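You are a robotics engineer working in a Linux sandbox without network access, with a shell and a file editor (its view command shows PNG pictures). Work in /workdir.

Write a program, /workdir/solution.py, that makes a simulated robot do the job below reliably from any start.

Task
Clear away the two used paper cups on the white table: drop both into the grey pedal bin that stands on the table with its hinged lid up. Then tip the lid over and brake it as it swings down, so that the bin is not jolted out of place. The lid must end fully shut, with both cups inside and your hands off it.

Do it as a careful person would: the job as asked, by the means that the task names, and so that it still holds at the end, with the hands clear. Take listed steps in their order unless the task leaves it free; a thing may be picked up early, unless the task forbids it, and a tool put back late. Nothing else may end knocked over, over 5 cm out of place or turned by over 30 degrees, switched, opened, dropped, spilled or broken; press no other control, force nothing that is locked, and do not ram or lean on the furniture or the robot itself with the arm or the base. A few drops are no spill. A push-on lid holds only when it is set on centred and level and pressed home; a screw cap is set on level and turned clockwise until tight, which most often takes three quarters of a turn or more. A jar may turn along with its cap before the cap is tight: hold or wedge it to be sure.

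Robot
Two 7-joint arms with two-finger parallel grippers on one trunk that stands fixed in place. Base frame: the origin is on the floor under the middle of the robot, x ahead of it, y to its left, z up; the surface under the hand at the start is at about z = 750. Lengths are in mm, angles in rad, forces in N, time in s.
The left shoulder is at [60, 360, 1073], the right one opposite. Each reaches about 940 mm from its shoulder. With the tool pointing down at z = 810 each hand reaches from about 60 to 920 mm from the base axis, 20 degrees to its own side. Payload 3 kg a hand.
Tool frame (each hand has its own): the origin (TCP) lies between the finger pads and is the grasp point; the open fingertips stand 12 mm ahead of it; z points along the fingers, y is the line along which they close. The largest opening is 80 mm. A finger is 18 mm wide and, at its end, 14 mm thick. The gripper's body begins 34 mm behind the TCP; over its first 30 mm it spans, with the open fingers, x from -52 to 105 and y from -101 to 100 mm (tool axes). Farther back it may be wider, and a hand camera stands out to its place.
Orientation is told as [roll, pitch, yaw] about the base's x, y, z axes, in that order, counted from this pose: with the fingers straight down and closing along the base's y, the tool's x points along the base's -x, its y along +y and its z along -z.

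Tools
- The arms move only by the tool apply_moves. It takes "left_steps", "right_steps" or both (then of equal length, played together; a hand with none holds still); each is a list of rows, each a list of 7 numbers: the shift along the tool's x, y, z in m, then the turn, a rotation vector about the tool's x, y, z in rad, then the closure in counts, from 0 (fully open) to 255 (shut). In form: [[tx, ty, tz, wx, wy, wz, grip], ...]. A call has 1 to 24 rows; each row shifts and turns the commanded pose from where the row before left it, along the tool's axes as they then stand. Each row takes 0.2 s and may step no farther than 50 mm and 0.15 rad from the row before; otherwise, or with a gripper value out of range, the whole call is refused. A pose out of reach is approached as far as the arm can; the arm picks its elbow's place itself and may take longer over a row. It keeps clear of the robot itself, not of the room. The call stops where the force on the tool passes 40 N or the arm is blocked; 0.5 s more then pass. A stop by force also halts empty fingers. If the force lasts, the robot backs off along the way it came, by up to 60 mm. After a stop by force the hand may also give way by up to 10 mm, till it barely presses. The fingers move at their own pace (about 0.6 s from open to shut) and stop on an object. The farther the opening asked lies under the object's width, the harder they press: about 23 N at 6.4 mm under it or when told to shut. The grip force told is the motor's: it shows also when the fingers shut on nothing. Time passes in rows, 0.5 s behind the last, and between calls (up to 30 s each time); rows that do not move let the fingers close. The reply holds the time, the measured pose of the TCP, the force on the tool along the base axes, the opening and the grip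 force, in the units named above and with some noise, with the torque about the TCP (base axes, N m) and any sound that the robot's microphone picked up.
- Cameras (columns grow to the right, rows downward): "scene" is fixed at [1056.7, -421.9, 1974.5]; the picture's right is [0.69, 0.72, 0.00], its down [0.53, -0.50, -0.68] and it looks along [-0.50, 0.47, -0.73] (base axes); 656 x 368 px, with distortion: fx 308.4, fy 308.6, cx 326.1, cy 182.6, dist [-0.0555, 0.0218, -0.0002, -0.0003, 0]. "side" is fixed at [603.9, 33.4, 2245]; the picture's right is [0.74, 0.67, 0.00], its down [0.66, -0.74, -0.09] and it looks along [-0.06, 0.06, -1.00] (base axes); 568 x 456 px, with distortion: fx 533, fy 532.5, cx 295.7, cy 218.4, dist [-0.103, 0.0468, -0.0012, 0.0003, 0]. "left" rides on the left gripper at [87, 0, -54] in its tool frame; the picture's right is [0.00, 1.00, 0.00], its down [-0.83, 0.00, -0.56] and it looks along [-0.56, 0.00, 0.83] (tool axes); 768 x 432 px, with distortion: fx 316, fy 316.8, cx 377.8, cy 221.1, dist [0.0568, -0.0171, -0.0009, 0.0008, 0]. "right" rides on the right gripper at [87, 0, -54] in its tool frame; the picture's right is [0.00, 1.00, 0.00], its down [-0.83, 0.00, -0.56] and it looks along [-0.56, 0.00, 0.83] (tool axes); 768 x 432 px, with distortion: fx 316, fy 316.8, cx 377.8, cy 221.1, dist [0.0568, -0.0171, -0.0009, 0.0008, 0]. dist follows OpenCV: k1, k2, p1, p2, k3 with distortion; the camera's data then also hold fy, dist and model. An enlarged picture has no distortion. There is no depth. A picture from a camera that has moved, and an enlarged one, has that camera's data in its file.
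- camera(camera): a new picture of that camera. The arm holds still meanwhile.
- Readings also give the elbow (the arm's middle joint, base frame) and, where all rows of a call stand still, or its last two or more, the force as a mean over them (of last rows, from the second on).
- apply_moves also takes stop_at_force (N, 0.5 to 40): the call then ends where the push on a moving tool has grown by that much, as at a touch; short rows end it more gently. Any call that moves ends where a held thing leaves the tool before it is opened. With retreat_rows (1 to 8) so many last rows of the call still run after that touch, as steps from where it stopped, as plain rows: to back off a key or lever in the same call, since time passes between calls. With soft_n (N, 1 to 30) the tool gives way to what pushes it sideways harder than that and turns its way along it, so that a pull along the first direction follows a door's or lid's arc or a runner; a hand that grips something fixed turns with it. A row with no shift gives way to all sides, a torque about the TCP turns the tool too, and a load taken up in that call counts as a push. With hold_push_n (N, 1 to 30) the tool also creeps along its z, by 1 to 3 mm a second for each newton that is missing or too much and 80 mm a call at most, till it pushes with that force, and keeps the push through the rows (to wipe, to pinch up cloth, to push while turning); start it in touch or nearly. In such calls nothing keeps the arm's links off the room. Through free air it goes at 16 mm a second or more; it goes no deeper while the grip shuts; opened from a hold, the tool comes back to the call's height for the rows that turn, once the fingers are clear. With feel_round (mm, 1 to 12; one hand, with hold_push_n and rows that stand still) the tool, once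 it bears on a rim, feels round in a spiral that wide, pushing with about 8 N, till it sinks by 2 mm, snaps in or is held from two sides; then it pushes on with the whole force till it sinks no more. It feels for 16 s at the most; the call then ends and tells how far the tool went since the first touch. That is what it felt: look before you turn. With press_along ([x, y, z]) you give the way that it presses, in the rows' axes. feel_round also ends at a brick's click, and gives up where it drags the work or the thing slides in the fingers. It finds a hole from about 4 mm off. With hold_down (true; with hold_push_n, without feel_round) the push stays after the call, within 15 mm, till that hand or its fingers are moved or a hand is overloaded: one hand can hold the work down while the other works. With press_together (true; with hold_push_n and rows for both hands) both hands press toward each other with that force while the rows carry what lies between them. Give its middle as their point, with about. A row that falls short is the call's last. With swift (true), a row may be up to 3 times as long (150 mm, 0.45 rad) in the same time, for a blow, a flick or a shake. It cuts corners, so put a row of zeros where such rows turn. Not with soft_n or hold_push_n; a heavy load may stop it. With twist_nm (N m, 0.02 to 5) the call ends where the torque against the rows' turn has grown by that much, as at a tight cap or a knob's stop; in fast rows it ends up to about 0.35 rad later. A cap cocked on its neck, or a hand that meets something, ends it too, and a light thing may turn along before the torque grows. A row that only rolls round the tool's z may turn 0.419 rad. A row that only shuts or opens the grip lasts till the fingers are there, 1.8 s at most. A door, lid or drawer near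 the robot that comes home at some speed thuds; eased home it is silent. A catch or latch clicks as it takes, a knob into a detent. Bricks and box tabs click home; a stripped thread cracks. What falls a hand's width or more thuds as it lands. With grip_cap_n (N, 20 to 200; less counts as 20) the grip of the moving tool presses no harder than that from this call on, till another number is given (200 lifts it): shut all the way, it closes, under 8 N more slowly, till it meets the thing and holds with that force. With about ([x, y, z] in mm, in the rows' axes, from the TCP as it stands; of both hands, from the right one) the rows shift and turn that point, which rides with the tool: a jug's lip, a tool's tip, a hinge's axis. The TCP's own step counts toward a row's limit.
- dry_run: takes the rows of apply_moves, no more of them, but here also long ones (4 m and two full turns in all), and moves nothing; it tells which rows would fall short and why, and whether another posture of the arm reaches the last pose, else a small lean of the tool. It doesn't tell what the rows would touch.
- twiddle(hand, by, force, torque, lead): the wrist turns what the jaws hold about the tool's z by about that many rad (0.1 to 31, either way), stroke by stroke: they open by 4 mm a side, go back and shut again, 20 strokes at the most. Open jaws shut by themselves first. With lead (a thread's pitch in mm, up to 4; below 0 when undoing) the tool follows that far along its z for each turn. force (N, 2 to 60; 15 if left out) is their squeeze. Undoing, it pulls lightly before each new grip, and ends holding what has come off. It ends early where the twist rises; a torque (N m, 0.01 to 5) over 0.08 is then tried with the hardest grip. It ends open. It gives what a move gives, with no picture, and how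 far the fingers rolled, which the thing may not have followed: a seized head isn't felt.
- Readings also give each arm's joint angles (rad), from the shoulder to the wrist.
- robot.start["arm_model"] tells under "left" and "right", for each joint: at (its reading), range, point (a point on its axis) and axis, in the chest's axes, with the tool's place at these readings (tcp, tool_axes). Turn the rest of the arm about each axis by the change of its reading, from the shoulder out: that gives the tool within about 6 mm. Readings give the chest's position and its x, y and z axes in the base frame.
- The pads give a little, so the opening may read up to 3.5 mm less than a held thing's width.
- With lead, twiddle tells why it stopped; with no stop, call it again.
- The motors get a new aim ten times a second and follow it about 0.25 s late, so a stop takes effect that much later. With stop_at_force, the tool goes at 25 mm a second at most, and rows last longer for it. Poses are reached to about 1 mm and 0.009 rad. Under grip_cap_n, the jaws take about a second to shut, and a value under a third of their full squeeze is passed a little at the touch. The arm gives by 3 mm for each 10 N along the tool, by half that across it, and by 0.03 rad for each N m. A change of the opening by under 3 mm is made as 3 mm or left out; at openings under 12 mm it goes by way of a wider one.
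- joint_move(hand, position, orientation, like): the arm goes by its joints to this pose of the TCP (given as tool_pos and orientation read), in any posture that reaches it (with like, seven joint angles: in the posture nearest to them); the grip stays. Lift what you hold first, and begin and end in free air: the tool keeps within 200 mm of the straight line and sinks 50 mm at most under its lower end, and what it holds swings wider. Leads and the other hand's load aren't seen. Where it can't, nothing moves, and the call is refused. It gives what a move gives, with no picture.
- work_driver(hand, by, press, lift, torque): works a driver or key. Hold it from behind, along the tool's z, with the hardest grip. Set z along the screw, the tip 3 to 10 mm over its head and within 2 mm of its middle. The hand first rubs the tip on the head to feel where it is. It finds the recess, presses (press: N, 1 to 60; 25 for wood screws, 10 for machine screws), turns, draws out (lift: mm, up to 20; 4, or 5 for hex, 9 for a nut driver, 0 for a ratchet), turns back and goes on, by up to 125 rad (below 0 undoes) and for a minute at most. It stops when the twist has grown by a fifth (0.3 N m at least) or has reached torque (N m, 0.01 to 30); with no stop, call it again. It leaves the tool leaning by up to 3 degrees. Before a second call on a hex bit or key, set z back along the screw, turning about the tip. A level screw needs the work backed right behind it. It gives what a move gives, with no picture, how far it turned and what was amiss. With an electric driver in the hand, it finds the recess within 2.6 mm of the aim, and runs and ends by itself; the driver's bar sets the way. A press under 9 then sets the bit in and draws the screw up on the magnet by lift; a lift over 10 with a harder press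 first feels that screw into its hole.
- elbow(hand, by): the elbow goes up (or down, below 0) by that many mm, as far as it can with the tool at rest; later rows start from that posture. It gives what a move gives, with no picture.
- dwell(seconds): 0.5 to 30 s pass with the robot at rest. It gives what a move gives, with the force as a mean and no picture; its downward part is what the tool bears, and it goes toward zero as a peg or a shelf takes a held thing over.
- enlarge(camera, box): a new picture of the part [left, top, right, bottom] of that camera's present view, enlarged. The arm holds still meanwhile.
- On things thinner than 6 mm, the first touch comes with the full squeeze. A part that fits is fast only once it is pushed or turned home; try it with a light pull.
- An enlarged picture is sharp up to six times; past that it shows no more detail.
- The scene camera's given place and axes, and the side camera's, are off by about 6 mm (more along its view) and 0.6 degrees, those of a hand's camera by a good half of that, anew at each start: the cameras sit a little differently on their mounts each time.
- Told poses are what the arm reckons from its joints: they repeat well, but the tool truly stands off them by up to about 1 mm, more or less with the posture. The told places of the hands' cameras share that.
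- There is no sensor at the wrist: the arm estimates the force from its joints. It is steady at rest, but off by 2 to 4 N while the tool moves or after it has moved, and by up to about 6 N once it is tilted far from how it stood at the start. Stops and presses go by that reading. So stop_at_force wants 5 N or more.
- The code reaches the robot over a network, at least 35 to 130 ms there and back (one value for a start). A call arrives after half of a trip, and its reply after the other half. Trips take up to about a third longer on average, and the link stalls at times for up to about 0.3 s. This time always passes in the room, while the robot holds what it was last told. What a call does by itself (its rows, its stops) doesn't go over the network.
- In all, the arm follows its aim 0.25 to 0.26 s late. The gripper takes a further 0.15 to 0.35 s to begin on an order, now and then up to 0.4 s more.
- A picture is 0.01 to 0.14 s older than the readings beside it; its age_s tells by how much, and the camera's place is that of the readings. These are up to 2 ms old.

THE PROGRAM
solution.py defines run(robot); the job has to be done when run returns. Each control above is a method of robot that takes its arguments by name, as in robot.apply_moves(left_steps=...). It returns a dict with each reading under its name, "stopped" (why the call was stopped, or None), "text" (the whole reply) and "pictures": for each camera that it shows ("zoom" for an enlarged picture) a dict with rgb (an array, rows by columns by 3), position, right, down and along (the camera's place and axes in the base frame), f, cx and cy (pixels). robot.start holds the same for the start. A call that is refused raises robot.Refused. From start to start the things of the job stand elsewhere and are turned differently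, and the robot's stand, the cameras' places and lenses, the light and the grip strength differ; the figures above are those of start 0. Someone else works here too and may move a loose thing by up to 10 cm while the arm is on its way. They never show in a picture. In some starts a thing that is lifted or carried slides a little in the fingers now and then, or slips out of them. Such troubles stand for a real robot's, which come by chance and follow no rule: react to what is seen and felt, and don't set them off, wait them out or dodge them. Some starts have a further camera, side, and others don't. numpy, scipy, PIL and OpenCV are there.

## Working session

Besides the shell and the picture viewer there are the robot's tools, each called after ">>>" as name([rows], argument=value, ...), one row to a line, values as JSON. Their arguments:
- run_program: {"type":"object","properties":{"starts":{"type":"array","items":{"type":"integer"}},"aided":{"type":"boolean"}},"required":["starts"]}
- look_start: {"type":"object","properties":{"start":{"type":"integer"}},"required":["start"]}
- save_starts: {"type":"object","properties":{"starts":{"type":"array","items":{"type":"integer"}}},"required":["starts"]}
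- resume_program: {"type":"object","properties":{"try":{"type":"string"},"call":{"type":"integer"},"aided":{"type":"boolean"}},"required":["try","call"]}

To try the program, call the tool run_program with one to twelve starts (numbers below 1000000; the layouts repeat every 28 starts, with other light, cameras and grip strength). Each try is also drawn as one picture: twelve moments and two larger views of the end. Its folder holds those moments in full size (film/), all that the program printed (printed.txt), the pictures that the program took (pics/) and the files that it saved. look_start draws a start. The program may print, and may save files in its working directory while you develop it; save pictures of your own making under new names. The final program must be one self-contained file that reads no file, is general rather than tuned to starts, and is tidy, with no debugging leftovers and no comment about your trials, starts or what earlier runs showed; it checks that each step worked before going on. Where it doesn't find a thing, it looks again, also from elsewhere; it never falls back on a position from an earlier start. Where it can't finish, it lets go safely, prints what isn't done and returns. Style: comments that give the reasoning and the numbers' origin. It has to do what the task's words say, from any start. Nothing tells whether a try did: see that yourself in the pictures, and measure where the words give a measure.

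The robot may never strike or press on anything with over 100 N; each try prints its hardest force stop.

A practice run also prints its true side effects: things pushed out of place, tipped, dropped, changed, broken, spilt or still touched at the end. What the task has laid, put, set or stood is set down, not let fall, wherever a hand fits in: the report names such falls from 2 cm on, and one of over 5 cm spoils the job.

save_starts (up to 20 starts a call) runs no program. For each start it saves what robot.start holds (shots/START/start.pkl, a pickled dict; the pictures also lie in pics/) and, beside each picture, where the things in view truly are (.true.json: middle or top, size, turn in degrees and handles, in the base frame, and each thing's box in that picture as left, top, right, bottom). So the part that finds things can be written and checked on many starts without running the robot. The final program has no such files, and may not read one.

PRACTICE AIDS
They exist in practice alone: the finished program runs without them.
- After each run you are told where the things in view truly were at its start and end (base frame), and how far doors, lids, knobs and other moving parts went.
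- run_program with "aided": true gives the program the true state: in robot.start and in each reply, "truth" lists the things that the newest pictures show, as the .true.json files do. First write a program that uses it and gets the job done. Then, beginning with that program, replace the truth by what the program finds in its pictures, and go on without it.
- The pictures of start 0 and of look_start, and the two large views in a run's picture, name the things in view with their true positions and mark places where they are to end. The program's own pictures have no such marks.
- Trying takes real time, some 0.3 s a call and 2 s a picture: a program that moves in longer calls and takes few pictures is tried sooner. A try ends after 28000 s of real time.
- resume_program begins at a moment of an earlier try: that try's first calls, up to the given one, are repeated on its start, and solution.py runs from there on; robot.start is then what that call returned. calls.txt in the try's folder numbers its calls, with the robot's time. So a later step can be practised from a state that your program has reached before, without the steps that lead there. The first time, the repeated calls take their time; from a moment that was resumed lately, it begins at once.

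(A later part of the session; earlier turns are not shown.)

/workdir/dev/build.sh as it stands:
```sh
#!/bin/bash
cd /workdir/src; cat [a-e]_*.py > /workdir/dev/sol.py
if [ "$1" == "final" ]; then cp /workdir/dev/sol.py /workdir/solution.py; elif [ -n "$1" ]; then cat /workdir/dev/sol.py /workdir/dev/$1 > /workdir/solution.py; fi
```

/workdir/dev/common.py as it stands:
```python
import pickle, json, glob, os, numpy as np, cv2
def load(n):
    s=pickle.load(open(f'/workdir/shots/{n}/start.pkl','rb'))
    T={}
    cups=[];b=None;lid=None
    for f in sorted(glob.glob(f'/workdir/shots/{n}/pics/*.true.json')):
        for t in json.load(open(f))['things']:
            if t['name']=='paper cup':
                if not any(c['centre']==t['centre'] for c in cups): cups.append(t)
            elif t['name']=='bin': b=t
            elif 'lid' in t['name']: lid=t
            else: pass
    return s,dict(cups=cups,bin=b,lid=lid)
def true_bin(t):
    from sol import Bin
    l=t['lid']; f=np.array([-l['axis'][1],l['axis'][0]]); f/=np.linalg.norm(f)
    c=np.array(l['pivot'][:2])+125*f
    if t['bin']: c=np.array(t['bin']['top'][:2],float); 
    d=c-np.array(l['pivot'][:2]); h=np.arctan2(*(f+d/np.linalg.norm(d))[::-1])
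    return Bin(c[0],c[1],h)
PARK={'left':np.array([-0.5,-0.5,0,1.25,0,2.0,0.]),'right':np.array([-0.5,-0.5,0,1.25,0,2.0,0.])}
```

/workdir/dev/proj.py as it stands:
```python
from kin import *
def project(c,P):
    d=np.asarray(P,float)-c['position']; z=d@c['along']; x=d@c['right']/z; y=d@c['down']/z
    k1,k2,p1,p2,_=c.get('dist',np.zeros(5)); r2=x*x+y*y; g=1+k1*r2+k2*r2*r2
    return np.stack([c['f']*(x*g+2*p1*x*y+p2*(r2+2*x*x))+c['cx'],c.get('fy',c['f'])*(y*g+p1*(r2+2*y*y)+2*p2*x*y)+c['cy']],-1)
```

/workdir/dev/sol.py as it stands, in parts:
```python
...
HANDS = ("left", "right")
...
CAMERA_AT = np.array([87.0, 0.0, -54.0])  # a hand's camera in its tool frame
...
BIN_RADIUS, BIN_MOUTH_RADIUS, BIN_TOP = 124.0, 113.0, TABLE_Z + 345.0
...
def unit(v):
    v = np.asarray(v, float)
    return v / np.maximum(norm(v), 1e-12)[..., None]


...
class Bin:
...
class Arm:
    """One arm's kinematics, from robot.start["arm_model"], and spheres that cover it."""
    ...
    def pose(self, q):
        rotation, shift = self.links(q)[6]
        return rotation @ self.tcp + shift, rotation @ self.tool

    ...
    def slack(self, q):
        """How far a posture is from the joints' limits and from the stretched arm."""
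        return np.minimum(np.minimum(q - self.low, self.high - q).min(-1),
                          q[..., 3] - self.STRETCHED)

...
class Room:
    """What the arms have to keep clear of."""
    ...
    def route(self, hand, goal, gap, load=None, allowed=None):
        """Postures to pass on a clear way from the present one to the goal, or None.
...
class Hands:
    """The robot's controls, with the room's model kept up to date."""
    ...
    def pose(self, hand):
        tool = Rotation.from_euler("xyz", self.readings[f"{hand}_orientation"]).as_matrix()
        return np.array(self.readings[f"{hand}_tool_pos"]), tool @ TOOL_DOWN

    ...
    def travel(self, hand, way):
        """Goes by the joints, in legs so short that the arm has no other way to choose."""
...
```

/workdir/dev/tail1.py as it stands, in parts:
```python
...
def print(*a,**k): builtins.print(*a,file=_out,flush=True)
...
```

View /workdir/dev/t.png

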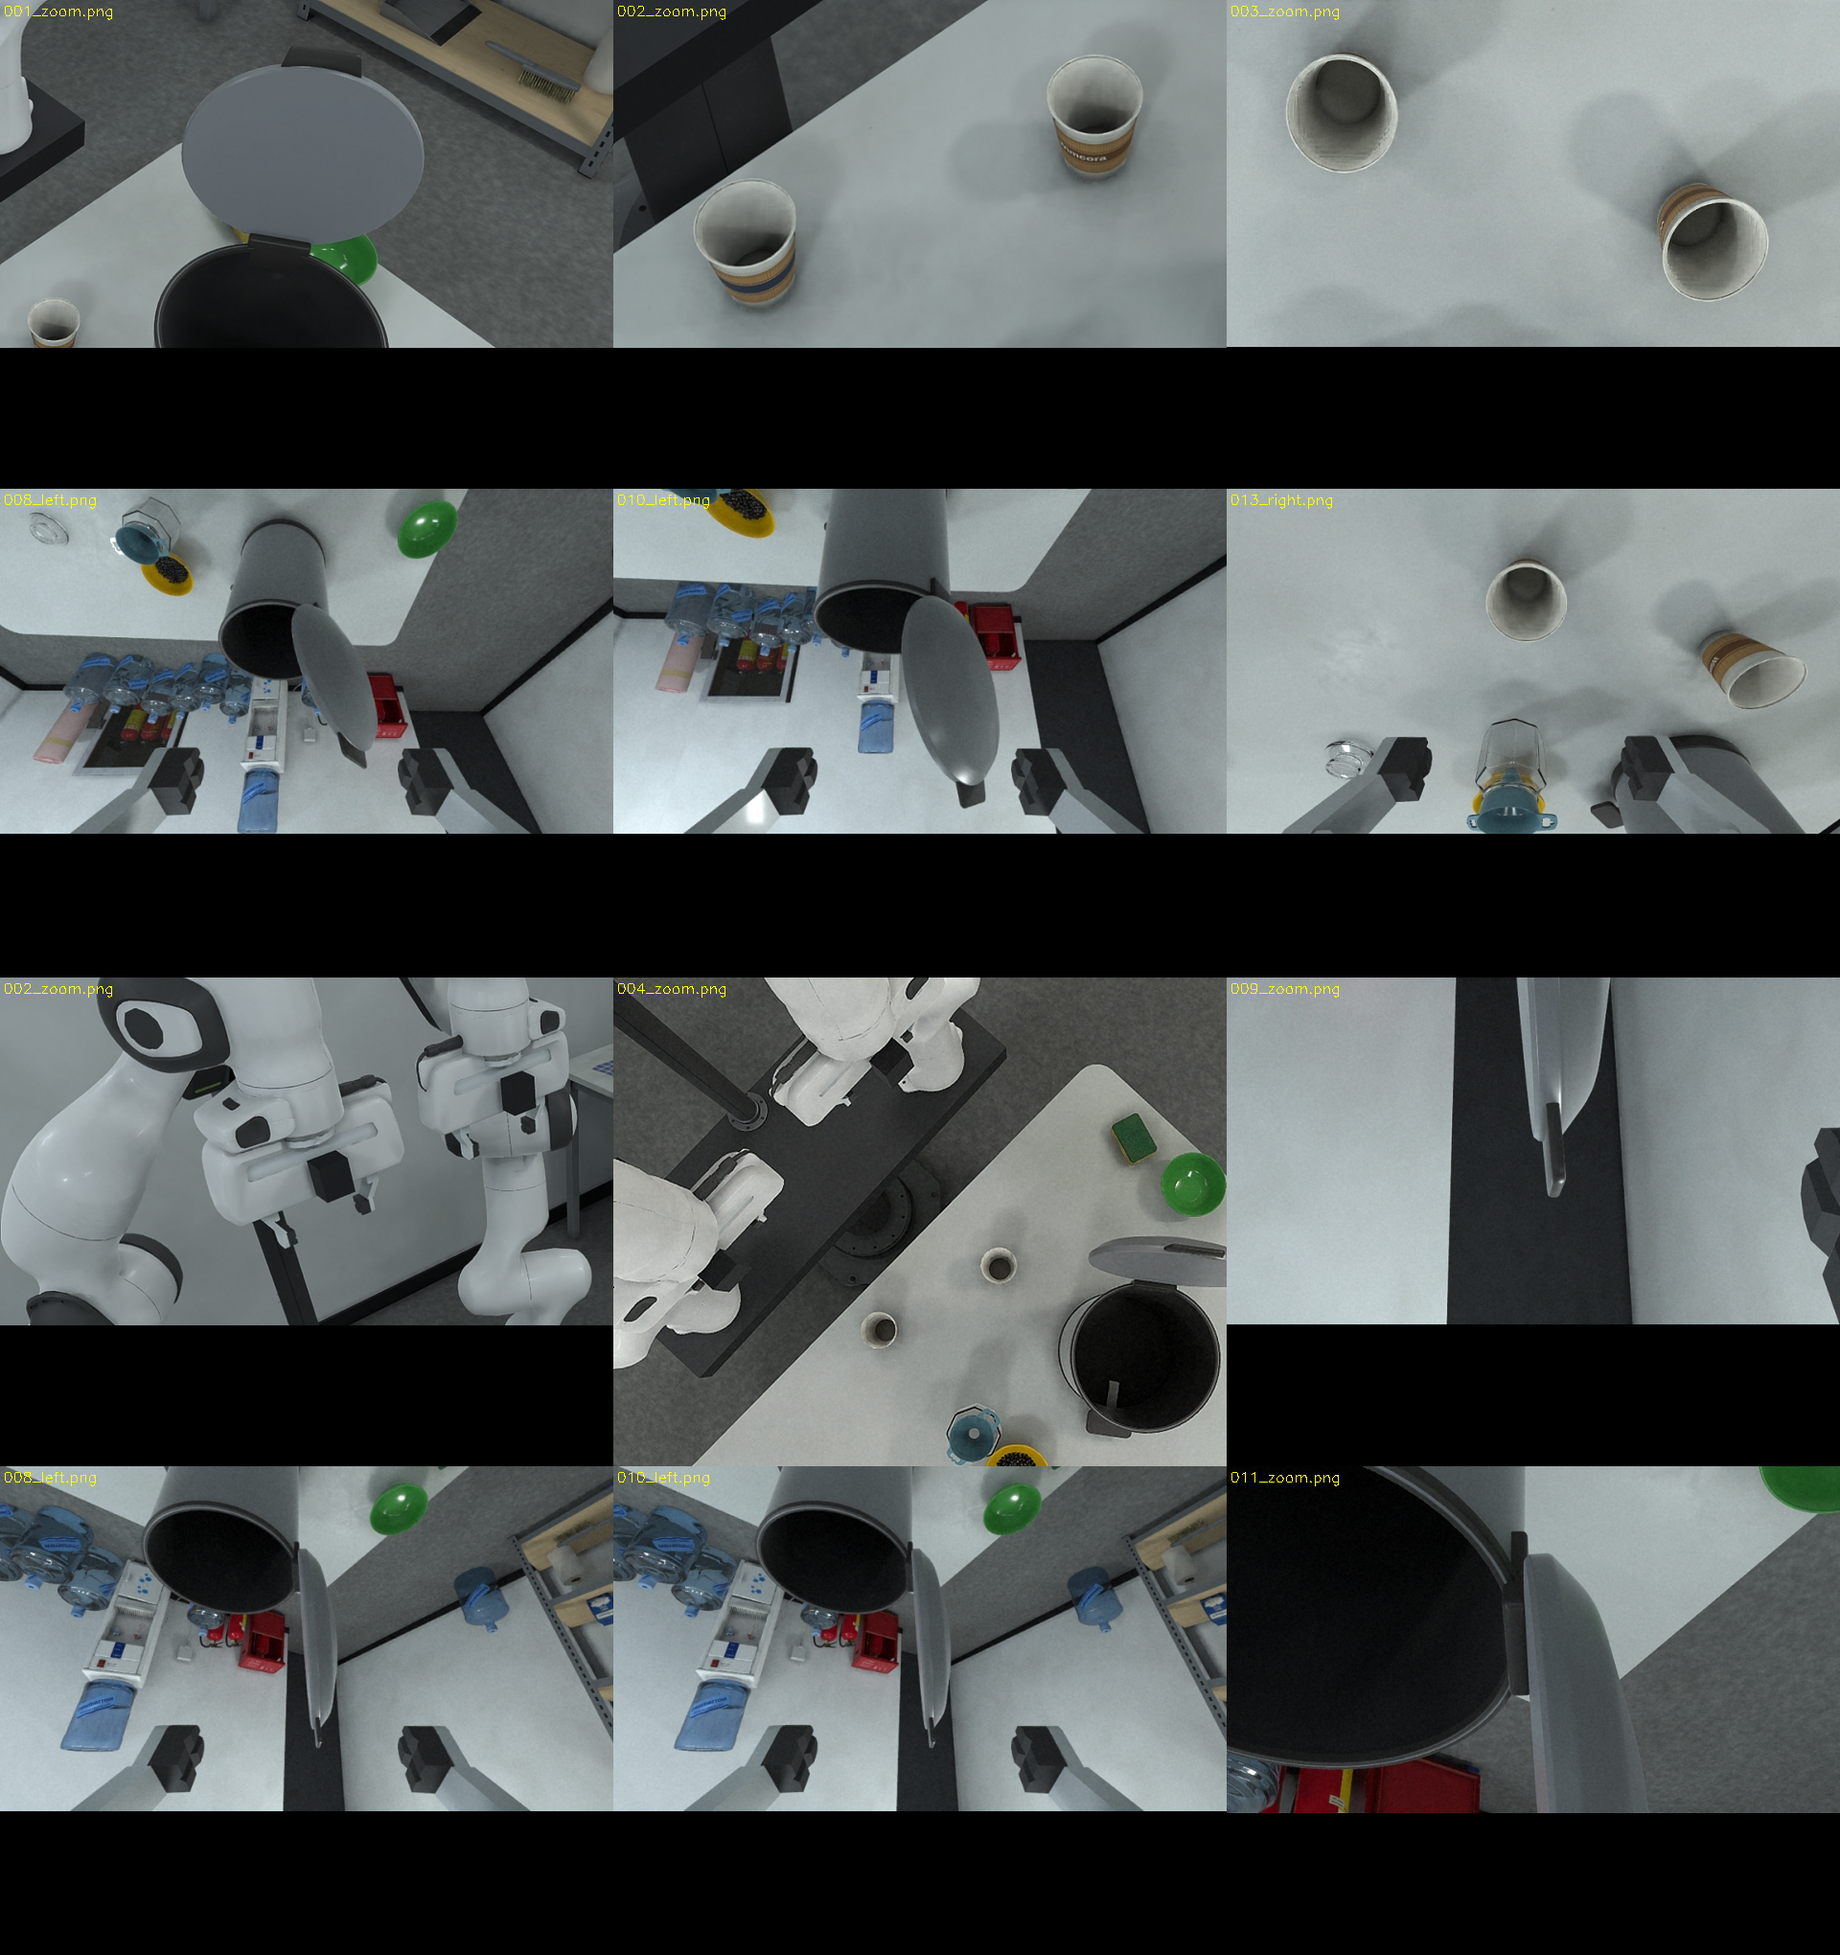

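```bash
cd /workdir; dev/build.sh; cd dev; cat > t6.py <<'E'
from common import *
from sol import *
from proj import project
s,t=load(0)
for h in HANDS:
    a=Arm(s,h)
    for q in ([-0.3,-0.45,0,1.15,0,2.2,-0.6],[-0.3,-0.45,0,1.15,0,2.2,0.0],[-0.2,-0.5,0,1.2,0,2.35,0.1],[-0.2,-0.5,0,1.1,0,2.35,-0.5]):
        p,R=a.pose(np.array(q)); al=R@[-0.56,0,0.83]
        print(h,q,p.round(),(p+R@CAMERA_AT).round(),al.round(2),a.slack(np.array(q)).round(2))
print(a.low,a.high)
rows=[]
for n in range(40):
    s,t=load(n); b=true_bin(t)
    for k,p in s['pictures'].items():
        g=p['rgb'].astype(float).mean(2); w=np.percentile(g,90)
        u=project(p,np.array([b.x,b.y,BIN_TOP]))
        if 5<u[0]<g.shape[1]-5 and 5<u[1]<g.shape[0]-5 and (np.array([b.x,b.y,BIN_TOP])-p['position'])@p['along']>200:
            m=g[int(u[1])-2:int(u[1])+3,int(u[0])-2:int(u[0])+3]
            rows.append((n,k,int(w),int(m.mean()),round(m.std(),1),int(np.percentile(g,25))))
for r in rows[:70]: print(r,end=' ')
E
python3 t6.py
```

```text
left [-0.3, -0.45, 0, 1.15, 0, 2.2, -0.6] [ 305.  436. 1560.] [ 211.  458. 1596.] [ 0.71 -0.11 -0.7 ] 0.68
left [-0.3, -0.45, 0, 1.15, 0, 2.2, 0.0] [ 305.  436. 1560.] [ 212.  407. 1592.] [ 0.71  0.22 -0.67] 0.68
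left [-0.2, -0.5, 0, 1.2, 0, 2.35, 0.1] [ 268.  402. 1539.] [ 180.  376. 1585.] [ 0.61  0.18 -0.78] 0.73
left [-0.2, -0.5, 0, 1.1, 0, 2.35, -0.5] [ 252.  399. 1567.] [ 160.  423. 1605.] [ 0.68 -0.14 -0.72] 0.63
right [-0.3, -0.45, 0, 1.15, 0, 2.2, -0.6] [ 305. -436. 1560.] [ 211. -458. 1596.] [ 0.71  0.11 -0.7 ] 0.68
right [-0.3, -0.45, 0, 1.15, 0, 2.2, 0.0] [ 305. -436. 1560.] [ 212. -407. 1592.] [ 0.71 -0.22 -0.67] 0.68
right [-0.2, -0.5, 0, 1.2, 0, 2.35, 0.1] [ 267. -402. 1539.] [ 180. -375. 1585.] [ 0.61 -0.18 -0.78] 0.73
right [-0.2, -0.5, 0, 1.1, 0, 2.35, -0.5] [ 252. -399. 1567.] [ 160. -423. 1605.] [ 0.68  0.14 -0.72] 0.63
[-2.86234 -1.72788 -2.86234  0.10472 -2.86234 -0.57596 -3.64774] [2.86234 1.72788 2.86234 3.03687 2.86234 3.12414 2.07694]
(0, 'scene', 166, 14, np.float64(0.9), 77) (0, 'right', 191, 16, np.float64(1.2), 89) (0, 'left', 169, 11, np.float64(1.8), 73) (0, 'side', 186, 7, np.float64(1.5), 79) (1, 'scene', 139, 6, np.float64(1.5), 53) (1, 'right', 143, 6, np.float64(1.2), 66) (1, 'left', 129, 7, np.float64(1.2), 59) (1, 'side', 145, 7, np.float64(0.7), 64) (2, 'scene', 133, 2, np.float64(1.4), 54) (2, 'right', 115, 2, np.float64(1.6), 53) (2, 'side', 147, 4, np.float64(0.9), 57) (3, 'scene', 123, 5, np.float64(2.3), 50) (3, 'right', 140, 8, np.float64(1.3), 68) (3, 'left', 134, 10, np.float64(2.2), 61) (3, 'side', 138, 4, np.float64(1.2), 60) (4, 'scene', 188, 15, np.float64(1.0), 87) (4, 'right', 165, 14, np.float64(1.2), 81) (4, 'left', 174, 15, np.float64(0.6), 80) (4, 'side', 174, 6, np.float64(1.2), 80) (5, 'scene', 145, 8, np.float64(0.9), 66) (5, 'left', 131, 6, np.float64(1.7), 65) (5, 'side', 181, 4, np.float64(0.7), 75) (6, 'scene', 182, 15, np.float64(1.7), 77) (6, 'right', 179, 12, np.float64(0.9), 91) (6, 'left', 184, 13, np.float64(1.7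), 92) (6, 'side', 169, 1, np.float64(0.9), 78) (7, 'scene', 158, 11, np.float64(2.5), 77) (7, 'right', 146, 11, np.float64(0.7), 70) (7, 'side', 162, 3, np.float64(2.3), 73) (8, 'scene', 162, 11, np.float64(0.6), 72) (8, 'right', 99, 4, np.float64(1.0), 40) (8, 'left', 120, 6, np.float64(1.9), 49) (8, 'side', 150, 4, np.float64(1.9), 65) (9, 'scene', 140, 11, np.float64(1.4), 58) (9, 'right', 129, 10, np.float64(0.9), 55) (9, 'left', 148, 11, np.float64(1.0), 65) (9, 'side', 163, 4, np.float64(5.9), 57) (10, 'scene', 145, 10, np.float64(1.2), 64) (10, 'right', 126, 6, np.float64(1.0), 58) (10, 'side', 157, 6, np.float64(1.2), 68) (11, 'scene', 138, 6, np.float64(1.2), 60) (11, 'right', 141, 7, np.float64(1.2), 66) (11, 'left', 131, 5, np.float64(1.8), 61) (11, 'side', 118, 4, np.float64(1.1), 52) (12, 'scene', 145, 10, np.float64(2.1), 68) (12, 'left', 149, 80, np.float64(1.1), 72) (12, 'side', 171, 8, np.float64(1.6), 77) (13, 'scene', 145, 11, np.float64(1.9), 63) (13, 'right', 147, 11, np.float64(1.2), 60) (13, 'left', 162, 12, np.float64(2.1), 62) (13, 'side', 139, 1, np.float64(0.6), 52) (14, 'scene', 159, 12, np.float64(2.0), 73) (14, 'left', 152, 9, np.float64(1.8), 69) (14, 'side', 142, 1, np.float64(1.0), 62) (15, 'scene', 181, 33, np.float64(31.2), 70) (15, 'right', 165, 78, np.float64(0.8), 74) (15, 'left', 178, 16, np.float64(2.5), 80) (15, 'side', 165, 4, np.float64(2.1), 65) (16, 'scene', 148, 6, np.float64(0.7), 62) (16, 'right', 151, 10, np.float64(1.3), 68) (16, 'left', 170, 10, np.float64(1.1), 80) (16, 'side', 145, 5, np.float64(1.2), 67) (17, 'scene', 184, 14, np.float64(1.9), 82) (17, 'right', 148, 14, np.float64(2.0), 67) (17, 'side', 159, 9, np.float64(1.7), 76) (18, 'scene', 129, 8, np.float64(0.9), 55) (18, 'right', 138, 10, np.float64(0.8), 67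) (18, 'left', 129, 9, np.float64(1.1), 64) (18, 'side', 112, 1, np.float64(0.5), 49) (19, 'scene', 180, 9, np.float64(2.3), 78) 
```

```bash
cd /workdir; cat > dev/tail3.py <<'E'


import pickle
def run(robot):
    room=Room(robot.start); H=Hands(robot,room); T=robot.start['truth']
    l=[t for t in T if 'lid' in t['name']][0]; f=unit([-l['axis'][1],l['axis'][0],0]); c=np.array(l['pivot'])+125*f
    room.bin=Bin(c[0],c[1],np.arctan2(f[1],f[0]))
    PARK=np.array([-0.2,-0.5,0,1.2,0,2.35,-0.55])
    for h in HANDS: H.travel(h,room.route(h,PARK,80.))
    R={k:robot.camera(camera=k) for k in robot.start['pictures']}
    pickle.dump(dict(start=robot.start,readings={k:v for k,v in H.readings.items() if k not in('pictures','truth')},shots=R),open('log.pkl','wb'))
E
dev/build.sh tail3.py
```

```text
(no output)
```

>>> run_program(starts=[56,57,58,59,60,61,62,63,64,65,66,67], aided=true)

```text
start 56: the program ran to its end; ended at 7 s after 8 calls; force stops 0; side effects: none; picture: runs/009_start56/film.png
truly, at the start (base frame, mm): paper cup middle [394.0, -148.0, 793.0], turned -152.0 degrees; bin top [790.0, 147.0, 774.0], turned 34.0 degrees; paper cup middle [487.0, 112.0, 793.0], turned 24.0 degrees; pedal bin lid middle [707.0, 270.0, 1224.0], turned to 94.0 degrees (shut 0.0, open 94.0)
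truly, at the end (base frame, mm): paper cup middle [394.0, -148.0, 793.0], turned -152.0 degrees; bin top [790.0, 147.0, 774.0], turned 34.0 degrees; paper cup middle [487.0, 112.0, 793.0], turned 24.0 degrees; pedal bin lid middle [707.0, 270.0, 1224.0], turned to 94.0 degrees (shut 0.0, open 94.0)
truly, parts that move: pedal bin lid turns from 0 (shut) to 94 (open) degrees: 94 at the start, 94 to 94 on the way, 94 at the end

start 57: the program ran to its end; ended at 8 s after 8 calls; force stops 0; side effects: none; picture: runs/009_start57/film.png
truly, at the start (base frame, mm): paper cup middle [273.0, -124.0, 793.0], turned -8.0 degrees; bin top [605.0, -164.0, 774.0], turned -87.0 degrees; paper cup middle [364.0, 200.0, 793.0], turned -79.0 degrees; pedal bin lid middle [753.0, -156.0, 1224.0], turned to 94.0 degrees (shut 0.0, open 94.0)
truly, at the end (base frame, mm): paper cup middle [273.0, -124.0, 793.0], turned -8.0 degrees; bin top [605.0, -164.0, 774.0], turned -87.0 degrees; paper cup middle [364.0, 200.0, 793.0], turned -79.0 degrees; pedal bin lid middle [753.0, -156.0, 1224.0], turned to 94.0 degrees (shut 0.0, open 94.0)
truly, parts that move: pedal bin lid turns from 0 (shut) to 94 (open) degrees: 94 at the start, 94 to 94 on the way, 94 at the end

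start 58: the program ran to its end; ended at 7 s after 8 calls; force stops 0; side effects: none; picture: runs/009_start58/film.png
truly, at the start (base frame, mm): paper cup middle [395.0, -226.0, 793.0], turned 72.0 degrees; bin top [624.0, -6.0, 774.0], turned 171.0 degrees; paper cup middle [357.0, 191.0, 793.0], turned 42.0 degrees; pedal bin lid middle [600.0, -152.0, 1224.0], turned to 94.0 degrees (shut 0.0, open 94.0)
truly, at the end (base frame, mm): paper cup middle [395.0, -226.0, 793.0], turned 72.0 degrees; bin top [624.0, -6.0, 774.0], turned 171.0 degrees; paper cup middle [357.0, 191.0, 793.0], turned 42.0 degrees; pedal bin lid middle [600.0, -152.0, 1224.0], turned to 94.0 degrees (shut 0.0, open 94.0)
truly, parts that move: pedal bin lid turns from 0 (shut) to 94 (open) degrees: 94 at the start, 94 to 94 on the way, 94 at the end

start 59: the program ran to its end; ended at 7 s after 8 calls; force stops 0; side effects: none; picture: runs/009_start59/film.png
truly, at the start (base frame, mm): paper cup middle [1359.0, -33.0, 793.0], turned -42.0 degrees; bin top [668.0, -9.0, 774.0], turned -60.0 degrees; paper cup middle [861.0, -132.0, 793.0], turned -85.0 degrees; pedal bin lid middle [795.0, 66.0, 1224.0], turned to 94.0 degrees (shut 0.0, open 94.0)
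truly, at the end (base frame, mm): paper cup middle [1359.0, -33.0, 793.0], turned -42.0 degrees; bin top [668.0, -9.0, 774.0], turned -60.0 degrees; paper cup middle [861.0, -132.0, 793.0], turned -85.0 degrees; pedal bin lid middle [795.0, 66.0, 1224.0], turned to 94.0 degrees (shut 0.0, open 94.0)
truly, parts that move: pedal bin lid turns from 0 (shut) to 94 (open) degrees: 94 at the start, 94 to 94 on the way, 94 at the end

start 60: the program ran to its end; ended at 7 s after 8 calls; force stops 0; side effects: none; picture: runs/009_start60/film.png
truly, at the start (base frame, mm): paper cup middle [307.0, -86.0, 793.0], turned -24.0 degrees; paper cup middle [316.0, 43.0, 793.0], turned 48.0 degrees; pedal bin lid middle [848.0, -63.0, 1224.0], turned to 94.0 degrees (shut 0.0, open 94.0)
truly, at the end (base frame, mm): paper cup middle [307.0, -86.0, 793.0], turned -24.0 degrees; paper cup middle [316.0, 43.0, 793.0], turned 48.0 degrees; pedal bin lid middle [848.0, -63.0, 1224.0], turned to 94.0 degrees (shut 0.0, open 94.0)
truly, parts that move: pedal bin lid turns from 0 (shut) to 94 (open) degrees: 94 at the start, 94 to 94 on the way, 94 at the end

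start 61: the program ran to its end; ended at 7 s after 8 calls; force stops 0; side effects: none; picture: runs/009_start61/film.png
truly, at the start (base frame, mm): paper cup middle [418.0, -166.0, 793.0], turned 160.0 degrees; bin top [570.0, 117.0, 774.0], turned 8.0 degrees; paper cup middle [253.0, 253.0, 793.0], turned 97.0 degrees; pedal bin lid middle [549.0, 263.0, 1224.0], turned to 94.0 degrees (shut 0.0, open 94.0)
truly, at the end (base frame, mm): paper cup middle [418.0, -166.0, 793.0], turned 160.0 degrees; bin top [570.0, 117.0, 774.0], turned 8.0 degrees; paper cup middle [253.0, 253.0, 793.0], turned 97.0 degrees; pedal bin lid middle [549.0, 263.0, 1224.0], turned to 94.0 degrees (shut 0.0, open 94.0)
truly, parts that move: pedal bin lid turns from 0 (shut) to 94 (open) degrees: 94 at the start, 94 to 94 on the way, 94 at the end

start 62: the program ran to its end; ended at 7 s after 8 calls; force stops 0; side effects: none; picture: runs/009_start62/film.png
truly, at the start (base frame, mm): paper cup middle [438.0, -117.0, 793.0], turned -170.0 degrees; bin top [726.0, 57.0, 774.0], turned 37.0 degrees; paper cup middle [324.0, 166.0, 793.0], turned 41.0 degrees; pedal bin lid middle [638.0, 176.0, 1224.0], turned to 94.0 degrees (shut 0.0, open 94.0)
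truly, at the end (base frame, mm): paper cup middle [438.0, -117.0, 793.0], turned -170.0 degrees; bin top [726.0, 57.0, 774.0], turned 37.0 degrees; paper cup middle [324.0, 166.0, 793.0], turned 41.0 degrees; pedal bin lid middle [638.0, 176.0, 1224.0], turned to 94.0 degrees (shut 0.0, open 94.0)
truly, parts that move: pedal bin lid turns from 0 (shut) to 94 (open) degrees: 94 at the start, 94 to 94 on the way, 94 at the end

start 63: the program ran to its end; ended at 7 s after 8 calls; force stops 0; side effects: none; picture: runs/009_start63/film.png
truly, at the start (base frame, mm): paper cup middle [308.0, -424.0, 793.0], turned -175.0 degrees; bin top [782.0, -114.0, 774.0], turned -120.0 degrees; paper cup middle [318.0, 198.0, 793.0], turned 65.0 degrees; pedal bin lid middle [911.0, -187.0, 1224.0], turned to 94.0 degrees (shut 0.0, open 94.0)
truly, at the end (base frame, mm): paper cup middle [308.0, -424.0, 793.0], turned -175.0 degrees; bin top [782.0, -114.0, 774.0], turned -120.0 degrees; paper cup middle [318.0, 198.0, 793.0], turned 65.0 degrees; pedal bin lid middle [911.0, -187.0, 1224.0], turned to 94.0 degrees (shut 0.0, open 94.0)
truly, parts that move: pedal bin lid turns from 0 (shut) to 94 (open) degrees: 94 at the start, 94 to 94 on the way, 94 at the end

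start 64: the program ran to its end; ended at 7 s after 8 calls; force stops 0; side effects: none; picture: runs/009_start64/film.png
truly, at the start (base frame, mm): paper cup middle [383.0, -436.0, 793.0], turned 139.0 degrees; bin top [750.0, 2.0, 774.0], turned -126.0 degrees; paper cup middle [287.0, 151.0, 793.0], turned -82.0 degrees; pedal bin lid middle [870.0, -85.0, 1224.0], turned to 94.0 degrees (shut 0.0, open 94.0)
truly, at the end (base frame, mm): paper cup middle [383.0, -436.0, 793.0], turned 139.0 degrees; bin top [750.0, 2.0, 774.0], turned -126.0 degrees; paper cup middle [287.0, 151.0, 793.0], turned -82.0 degrees; pedal bin lid middle [870.0, -85.0, 1224.0], turned to 94.0 degrees (shut 0.0, open 94.0)
truly, parts that move: pedal bin lid turns from 0 (shut) to 94 (open) degrees: 94 at the start, 94 to 94 on the way, 94 at the end

start 65: the program ran to its end; ended at 7 s after 8 calls; force stops 0; side effects: none; picture: runs/009_start65/film.png
truly, at the start (base frame, mm): paper cup middle [446.0, -180.0, 793.0], turned 11.0 degrees; bin top [798.0, -42.0, 774.0], turned 10.0 degrees; paper cup middle [452.0, 165.0, 793.0], turned -99.0 degrees; pedal bin lid middle [772.0, 103.0, 1224.0], turned to 94.0 degrees (shut 0.0, open 94.0)
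truly, at the end (base frame, mm): paper cup middle [446.0, -180.0, 793.0], turned 11.0 degrees; bin top [798.0, -42.0, 774.0], turned 10.0 degrees; paper cup middle [452.0, 165.0, 793.0], turned -99.0 degrees; pedal bin lid middle [772.0, 103.0, 1224.0], turned to 94.0 degrees (shut 0.0, open 94.0)
truly, parts that move: pedal bin lid turns from 0 (shut) to 94 (open) degrees: 94 at the start, 94 to 94 on the way, 94 at the end

start 66: the program ran to its end; ended at 6 s after 7 calls; force stops 0; side effects: none; picture: runs/009_start66/film.png
truly, at the start (base frame, mm): paper cup middle [835.0, -152.0, 793.0], turned 159.0 degrees; bin top [321.0, -602.0, 774.0], turned -98.0 degrees; paper cup middle [867.0, -580.0, 793.0], turned -74.0 degrees; pedal bin lid middle [468.0, -622.0, 1224.0], turned to 94.0 degrees (shut 0.0, open 94.0)
truly, at the end (base frame, mm): paper cup middle [835.0, -152.0, 793.0], turned 159.0 degrees; bin top [321.0, -602.0, 774.0], turned -98.0 degrees; paper cup middle [867.0, -580.0, 793.0], turned -74.0 degrees; pedal bin lid middle [468.0, -622.0, 1224.0], turned to 94.0 degrees (shut 0.0, open 94.0)
truly, parts that move: pedal bin lid turns from 0 (shut) to 94 (open) degrees: 94 at the start, 94 to 94 on the way, 94 at the end

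start 67: the program ran to its end; ended at 7 s after 8 calls; force stops 0; side effects: none; picture: runs/009_start67/film.png
truly, at the start (base frame, mm): paper cup middle [678.0, -218.0, 793.0], turned -157.0 degrees; bin top [545.0, 49.0, 774.0], turned -24.0 degrees; paper cup middle [291.0, 31.0, 793.0], turned 15.0 degrees; pedal bin lid middle [606.0, 184.0, 1224.0], turned to 94.0 degrees (shut 0.0, open 94.0)
truly, at the end (base frame, mm): paper cup middle [678.0, -218.0, 793.0], turned -157.0 degrees; bin top [545.0, 49.0, 774.0], turned -24.0 degrees; paper cup middle [291.0, 31.0, 793.0], turned 15.0 degrees; pedal bin lid middle [606.0, 184.0, 1224.0], turned to 94.0 degrees (shut 0.0, open 94.0)
truly, parts that move: pedal bin lid turns from 0 (shut) to 94 (open) degrees: 94 at the start, 94 to 94 on the way, 94 at the end
```

>>> run_program(starts=[68,71,72,73,77,82], aided=true)

```text
start 68: the program ran to its end; ended at 6 s after 7 calls; force stops 0; side effects: none; picture: runs/010_start68/film.png
truly, at the start (base frame, mm): paper cup middle [431.0, -18.0, 793.0], turned -140.0 degrees; bin top [643.0, 348.0, 774.0], turned 68.0 degrees; paper cup middle [360.0, 297.0, 793.0], turned 13.0 degrees; pedal bin lid middle [506.0, 403.0, 1224.0], turned to 94.0 degrees (shut 0.0, open 94.0)
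truly, at the end (base frame, mm): paper cup middle [431.0, -18.0, 793.0], turned -140.0 degrees; bin top [643.0, 348.0, 774.0], turned 68.0 degrees; paper cup middle [360.0, 297.0, 793.0], turned 13.0 degrees; pedal bin lid middle [506.0, 403.0, 1224.0], turned to 94.0 degrees (shut 0.0, open 94.0)
truly, parts that move: pedal bin lid turns from 0 (shut) to 94 (open) degrees: 94 at the start, 94 to 94 on the way, 94 at the end

start 71: the program ran to its end; ended at 7 s after 8 calls; force stops 0; side effects: none; picture: runs/010_start71/film.png
truly, at the start (base frame, mm): paper cup middle [911.0, -233.0, 793.0], turned -173.0 degrees; paper cup middle [662.0, -59.0, 793.0], turned -7.0 degrees; pedal bin lid middle [753.0, -58.0, 1224.0], turned to 94.0 degrees (shut 0.0, open 94.0)
truly, at the end (base frame, mm): paper cup middle [911.0, -233.0, 793.0], turned -173.0 degrees; paper cup middle [662.0, -59.0, 793.0], turned -7.0 degrees; pedal bin lid middle [753.0, -58.0, 1224.0], turned to 94.0 degrees (shut 0.0, open 94.0)
truly, parts that move: pedal bin lid turns from 0 (shut) to 94 (open) degrees: 94 at the start, 94 to 94 on the way, 94 at the end

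start 72: the program ran to its end; ended at 7 s after 8 calls; force stops 0; side effects: none; picture: runs/010_start72/film.png
truly, at the start (base frame, mm): paper cup middle [986.0, 339.0, 793.0], turned 46.0 degrees; bin top [698.0, -56.0, 774.0], turned -97.0 degrees; paper cup middle [809.0, -292.0, 793.0], turned 91.0 degrees; pedal bin lid middle [845.0, -74.0, 1224.0], turned to 94.0 degrees (shut 0.0, open 94.0)
truly, at the end (base frame, mm): paper cup middle [986.0, 339.0, 793.0], turned 46.0 degrees; bin top [698.0, -56.0, 774.0], turned -97.0 degrees; paper cup middle [809.0, -292.0, 793.0], turned 91.0 degrees; pedal bin lid middle [845.0, -74.0, 1224.0], turned to 94.0 degrees (shut 0.0, open 94.0)
truly, parts that move: pedal bin lid turns from 0 (shut) to 94 (open) degrees: 94 at the start, 94 to 94 on the way, 94 at the end

start 73: the program ran to its end; ended at 5 s after 7 calls; force stops 0; side effects: none; picture: runs/010_start73/film.png
truly, at the start (base frame, mm): paper cup middle [667.0, -1023.0, 793.0], turned 157.0 degrees; paper cup middle [504.0, -722.0, 793.0], turned -28.0 degrees; pedal bin lid middle [849.0, -640.0, 1224.0], turned to 94.0 degrees (shut 0.0, open 94.0)
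truly, at the end (base frame, mm): paper cup middle [667.0, -1023.0, 793.0], turned 157.0 degrees; paper cup middle [504.0, -722.0, 793.0], turned -28.0 degrees; pedal bin lid middle [849.0, -640.0, 1224.0], turned to 94.0 degrees (shut 0.0, open 94.0)
truly, parts that move: pedal bin lid turns from 0 (shut) to 94 (open) degrees: 94 at the start, 94 to 94 on the way, 94 at the end

start 77: the program ran to its end; ended at 5 s after 7 calls; force stops 0; side effects: none; picture: runs/010_start77/film.png
truly, at the start (base frame, mm): paper cup middle [441.0, 193.0, 793.0], turned -28.0 degrees; bin top [869.0, 438.0, 774.0], turned 48.0 degrees; paper cup middle [473.0, 509.0, 793.0], turned -96.0 degrees; pedal bin lid middle [760.0, 538.0, 1224.0], turned to 94.0 degrees (shut 0.0, open 94.0)
truly, at the end (base frame, mm): paper cup middle [441.0, 193.0, 793.0], turned -28.0 degrees; bin top [869.0, 438.0, 774.0], turned 48.0 degrees; paper cup middle [473.0, 509.0, 793.0], turned -96.0 degrees; pedal bin lid middle [760.0, 538.0, 1224.0], turned to 94.0 degrees (shut 0.0, open 94.0)
truly, parts that move: pedal bin lid turns from 0 (shut) to 94 (open) degrees: 94 at the start, 94 to 94 on the way, 94 at the end

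start 82: the program ran to its end; ended at 7 s after 8 calls; force stops 0; side effects: none; picture: runs/010_start82/film.png
truly, at the start (base frame, mm): paper cup middle [438.0, -5.0, 793.0], turned 93.0 degrees; bin top [657.0, -93.0, 774.0], turned -164.0 degrees; paper cup middle [273.0, 201.0, 793.0], turned 31.0 degrees; pedal bin lid middle [699.0, -235.0, 1224.0], turned to 94.0 degrees (shut 0.0, open 94.0)
truly, at the end (base frame, mm): paper cup middle [438.0, -5.0, 793.0], turned 93.0 degrees; bin top [657.0, -93.0, 774.0], turned -164.0 degrees; paper cup middle [273.0, 201.0, 793.0], turned 31.0 degrees; pedal bin lid middle [699.0, -235.0, 1224.0], turned to 94.0 degrees (shut 0.0, open 94.0)
truly, parts that move: pedal bin lid turns from 0 (shut) to 94 (open) degrees: 94 at the start, 94 to 94 on the way, 94 at the end
```

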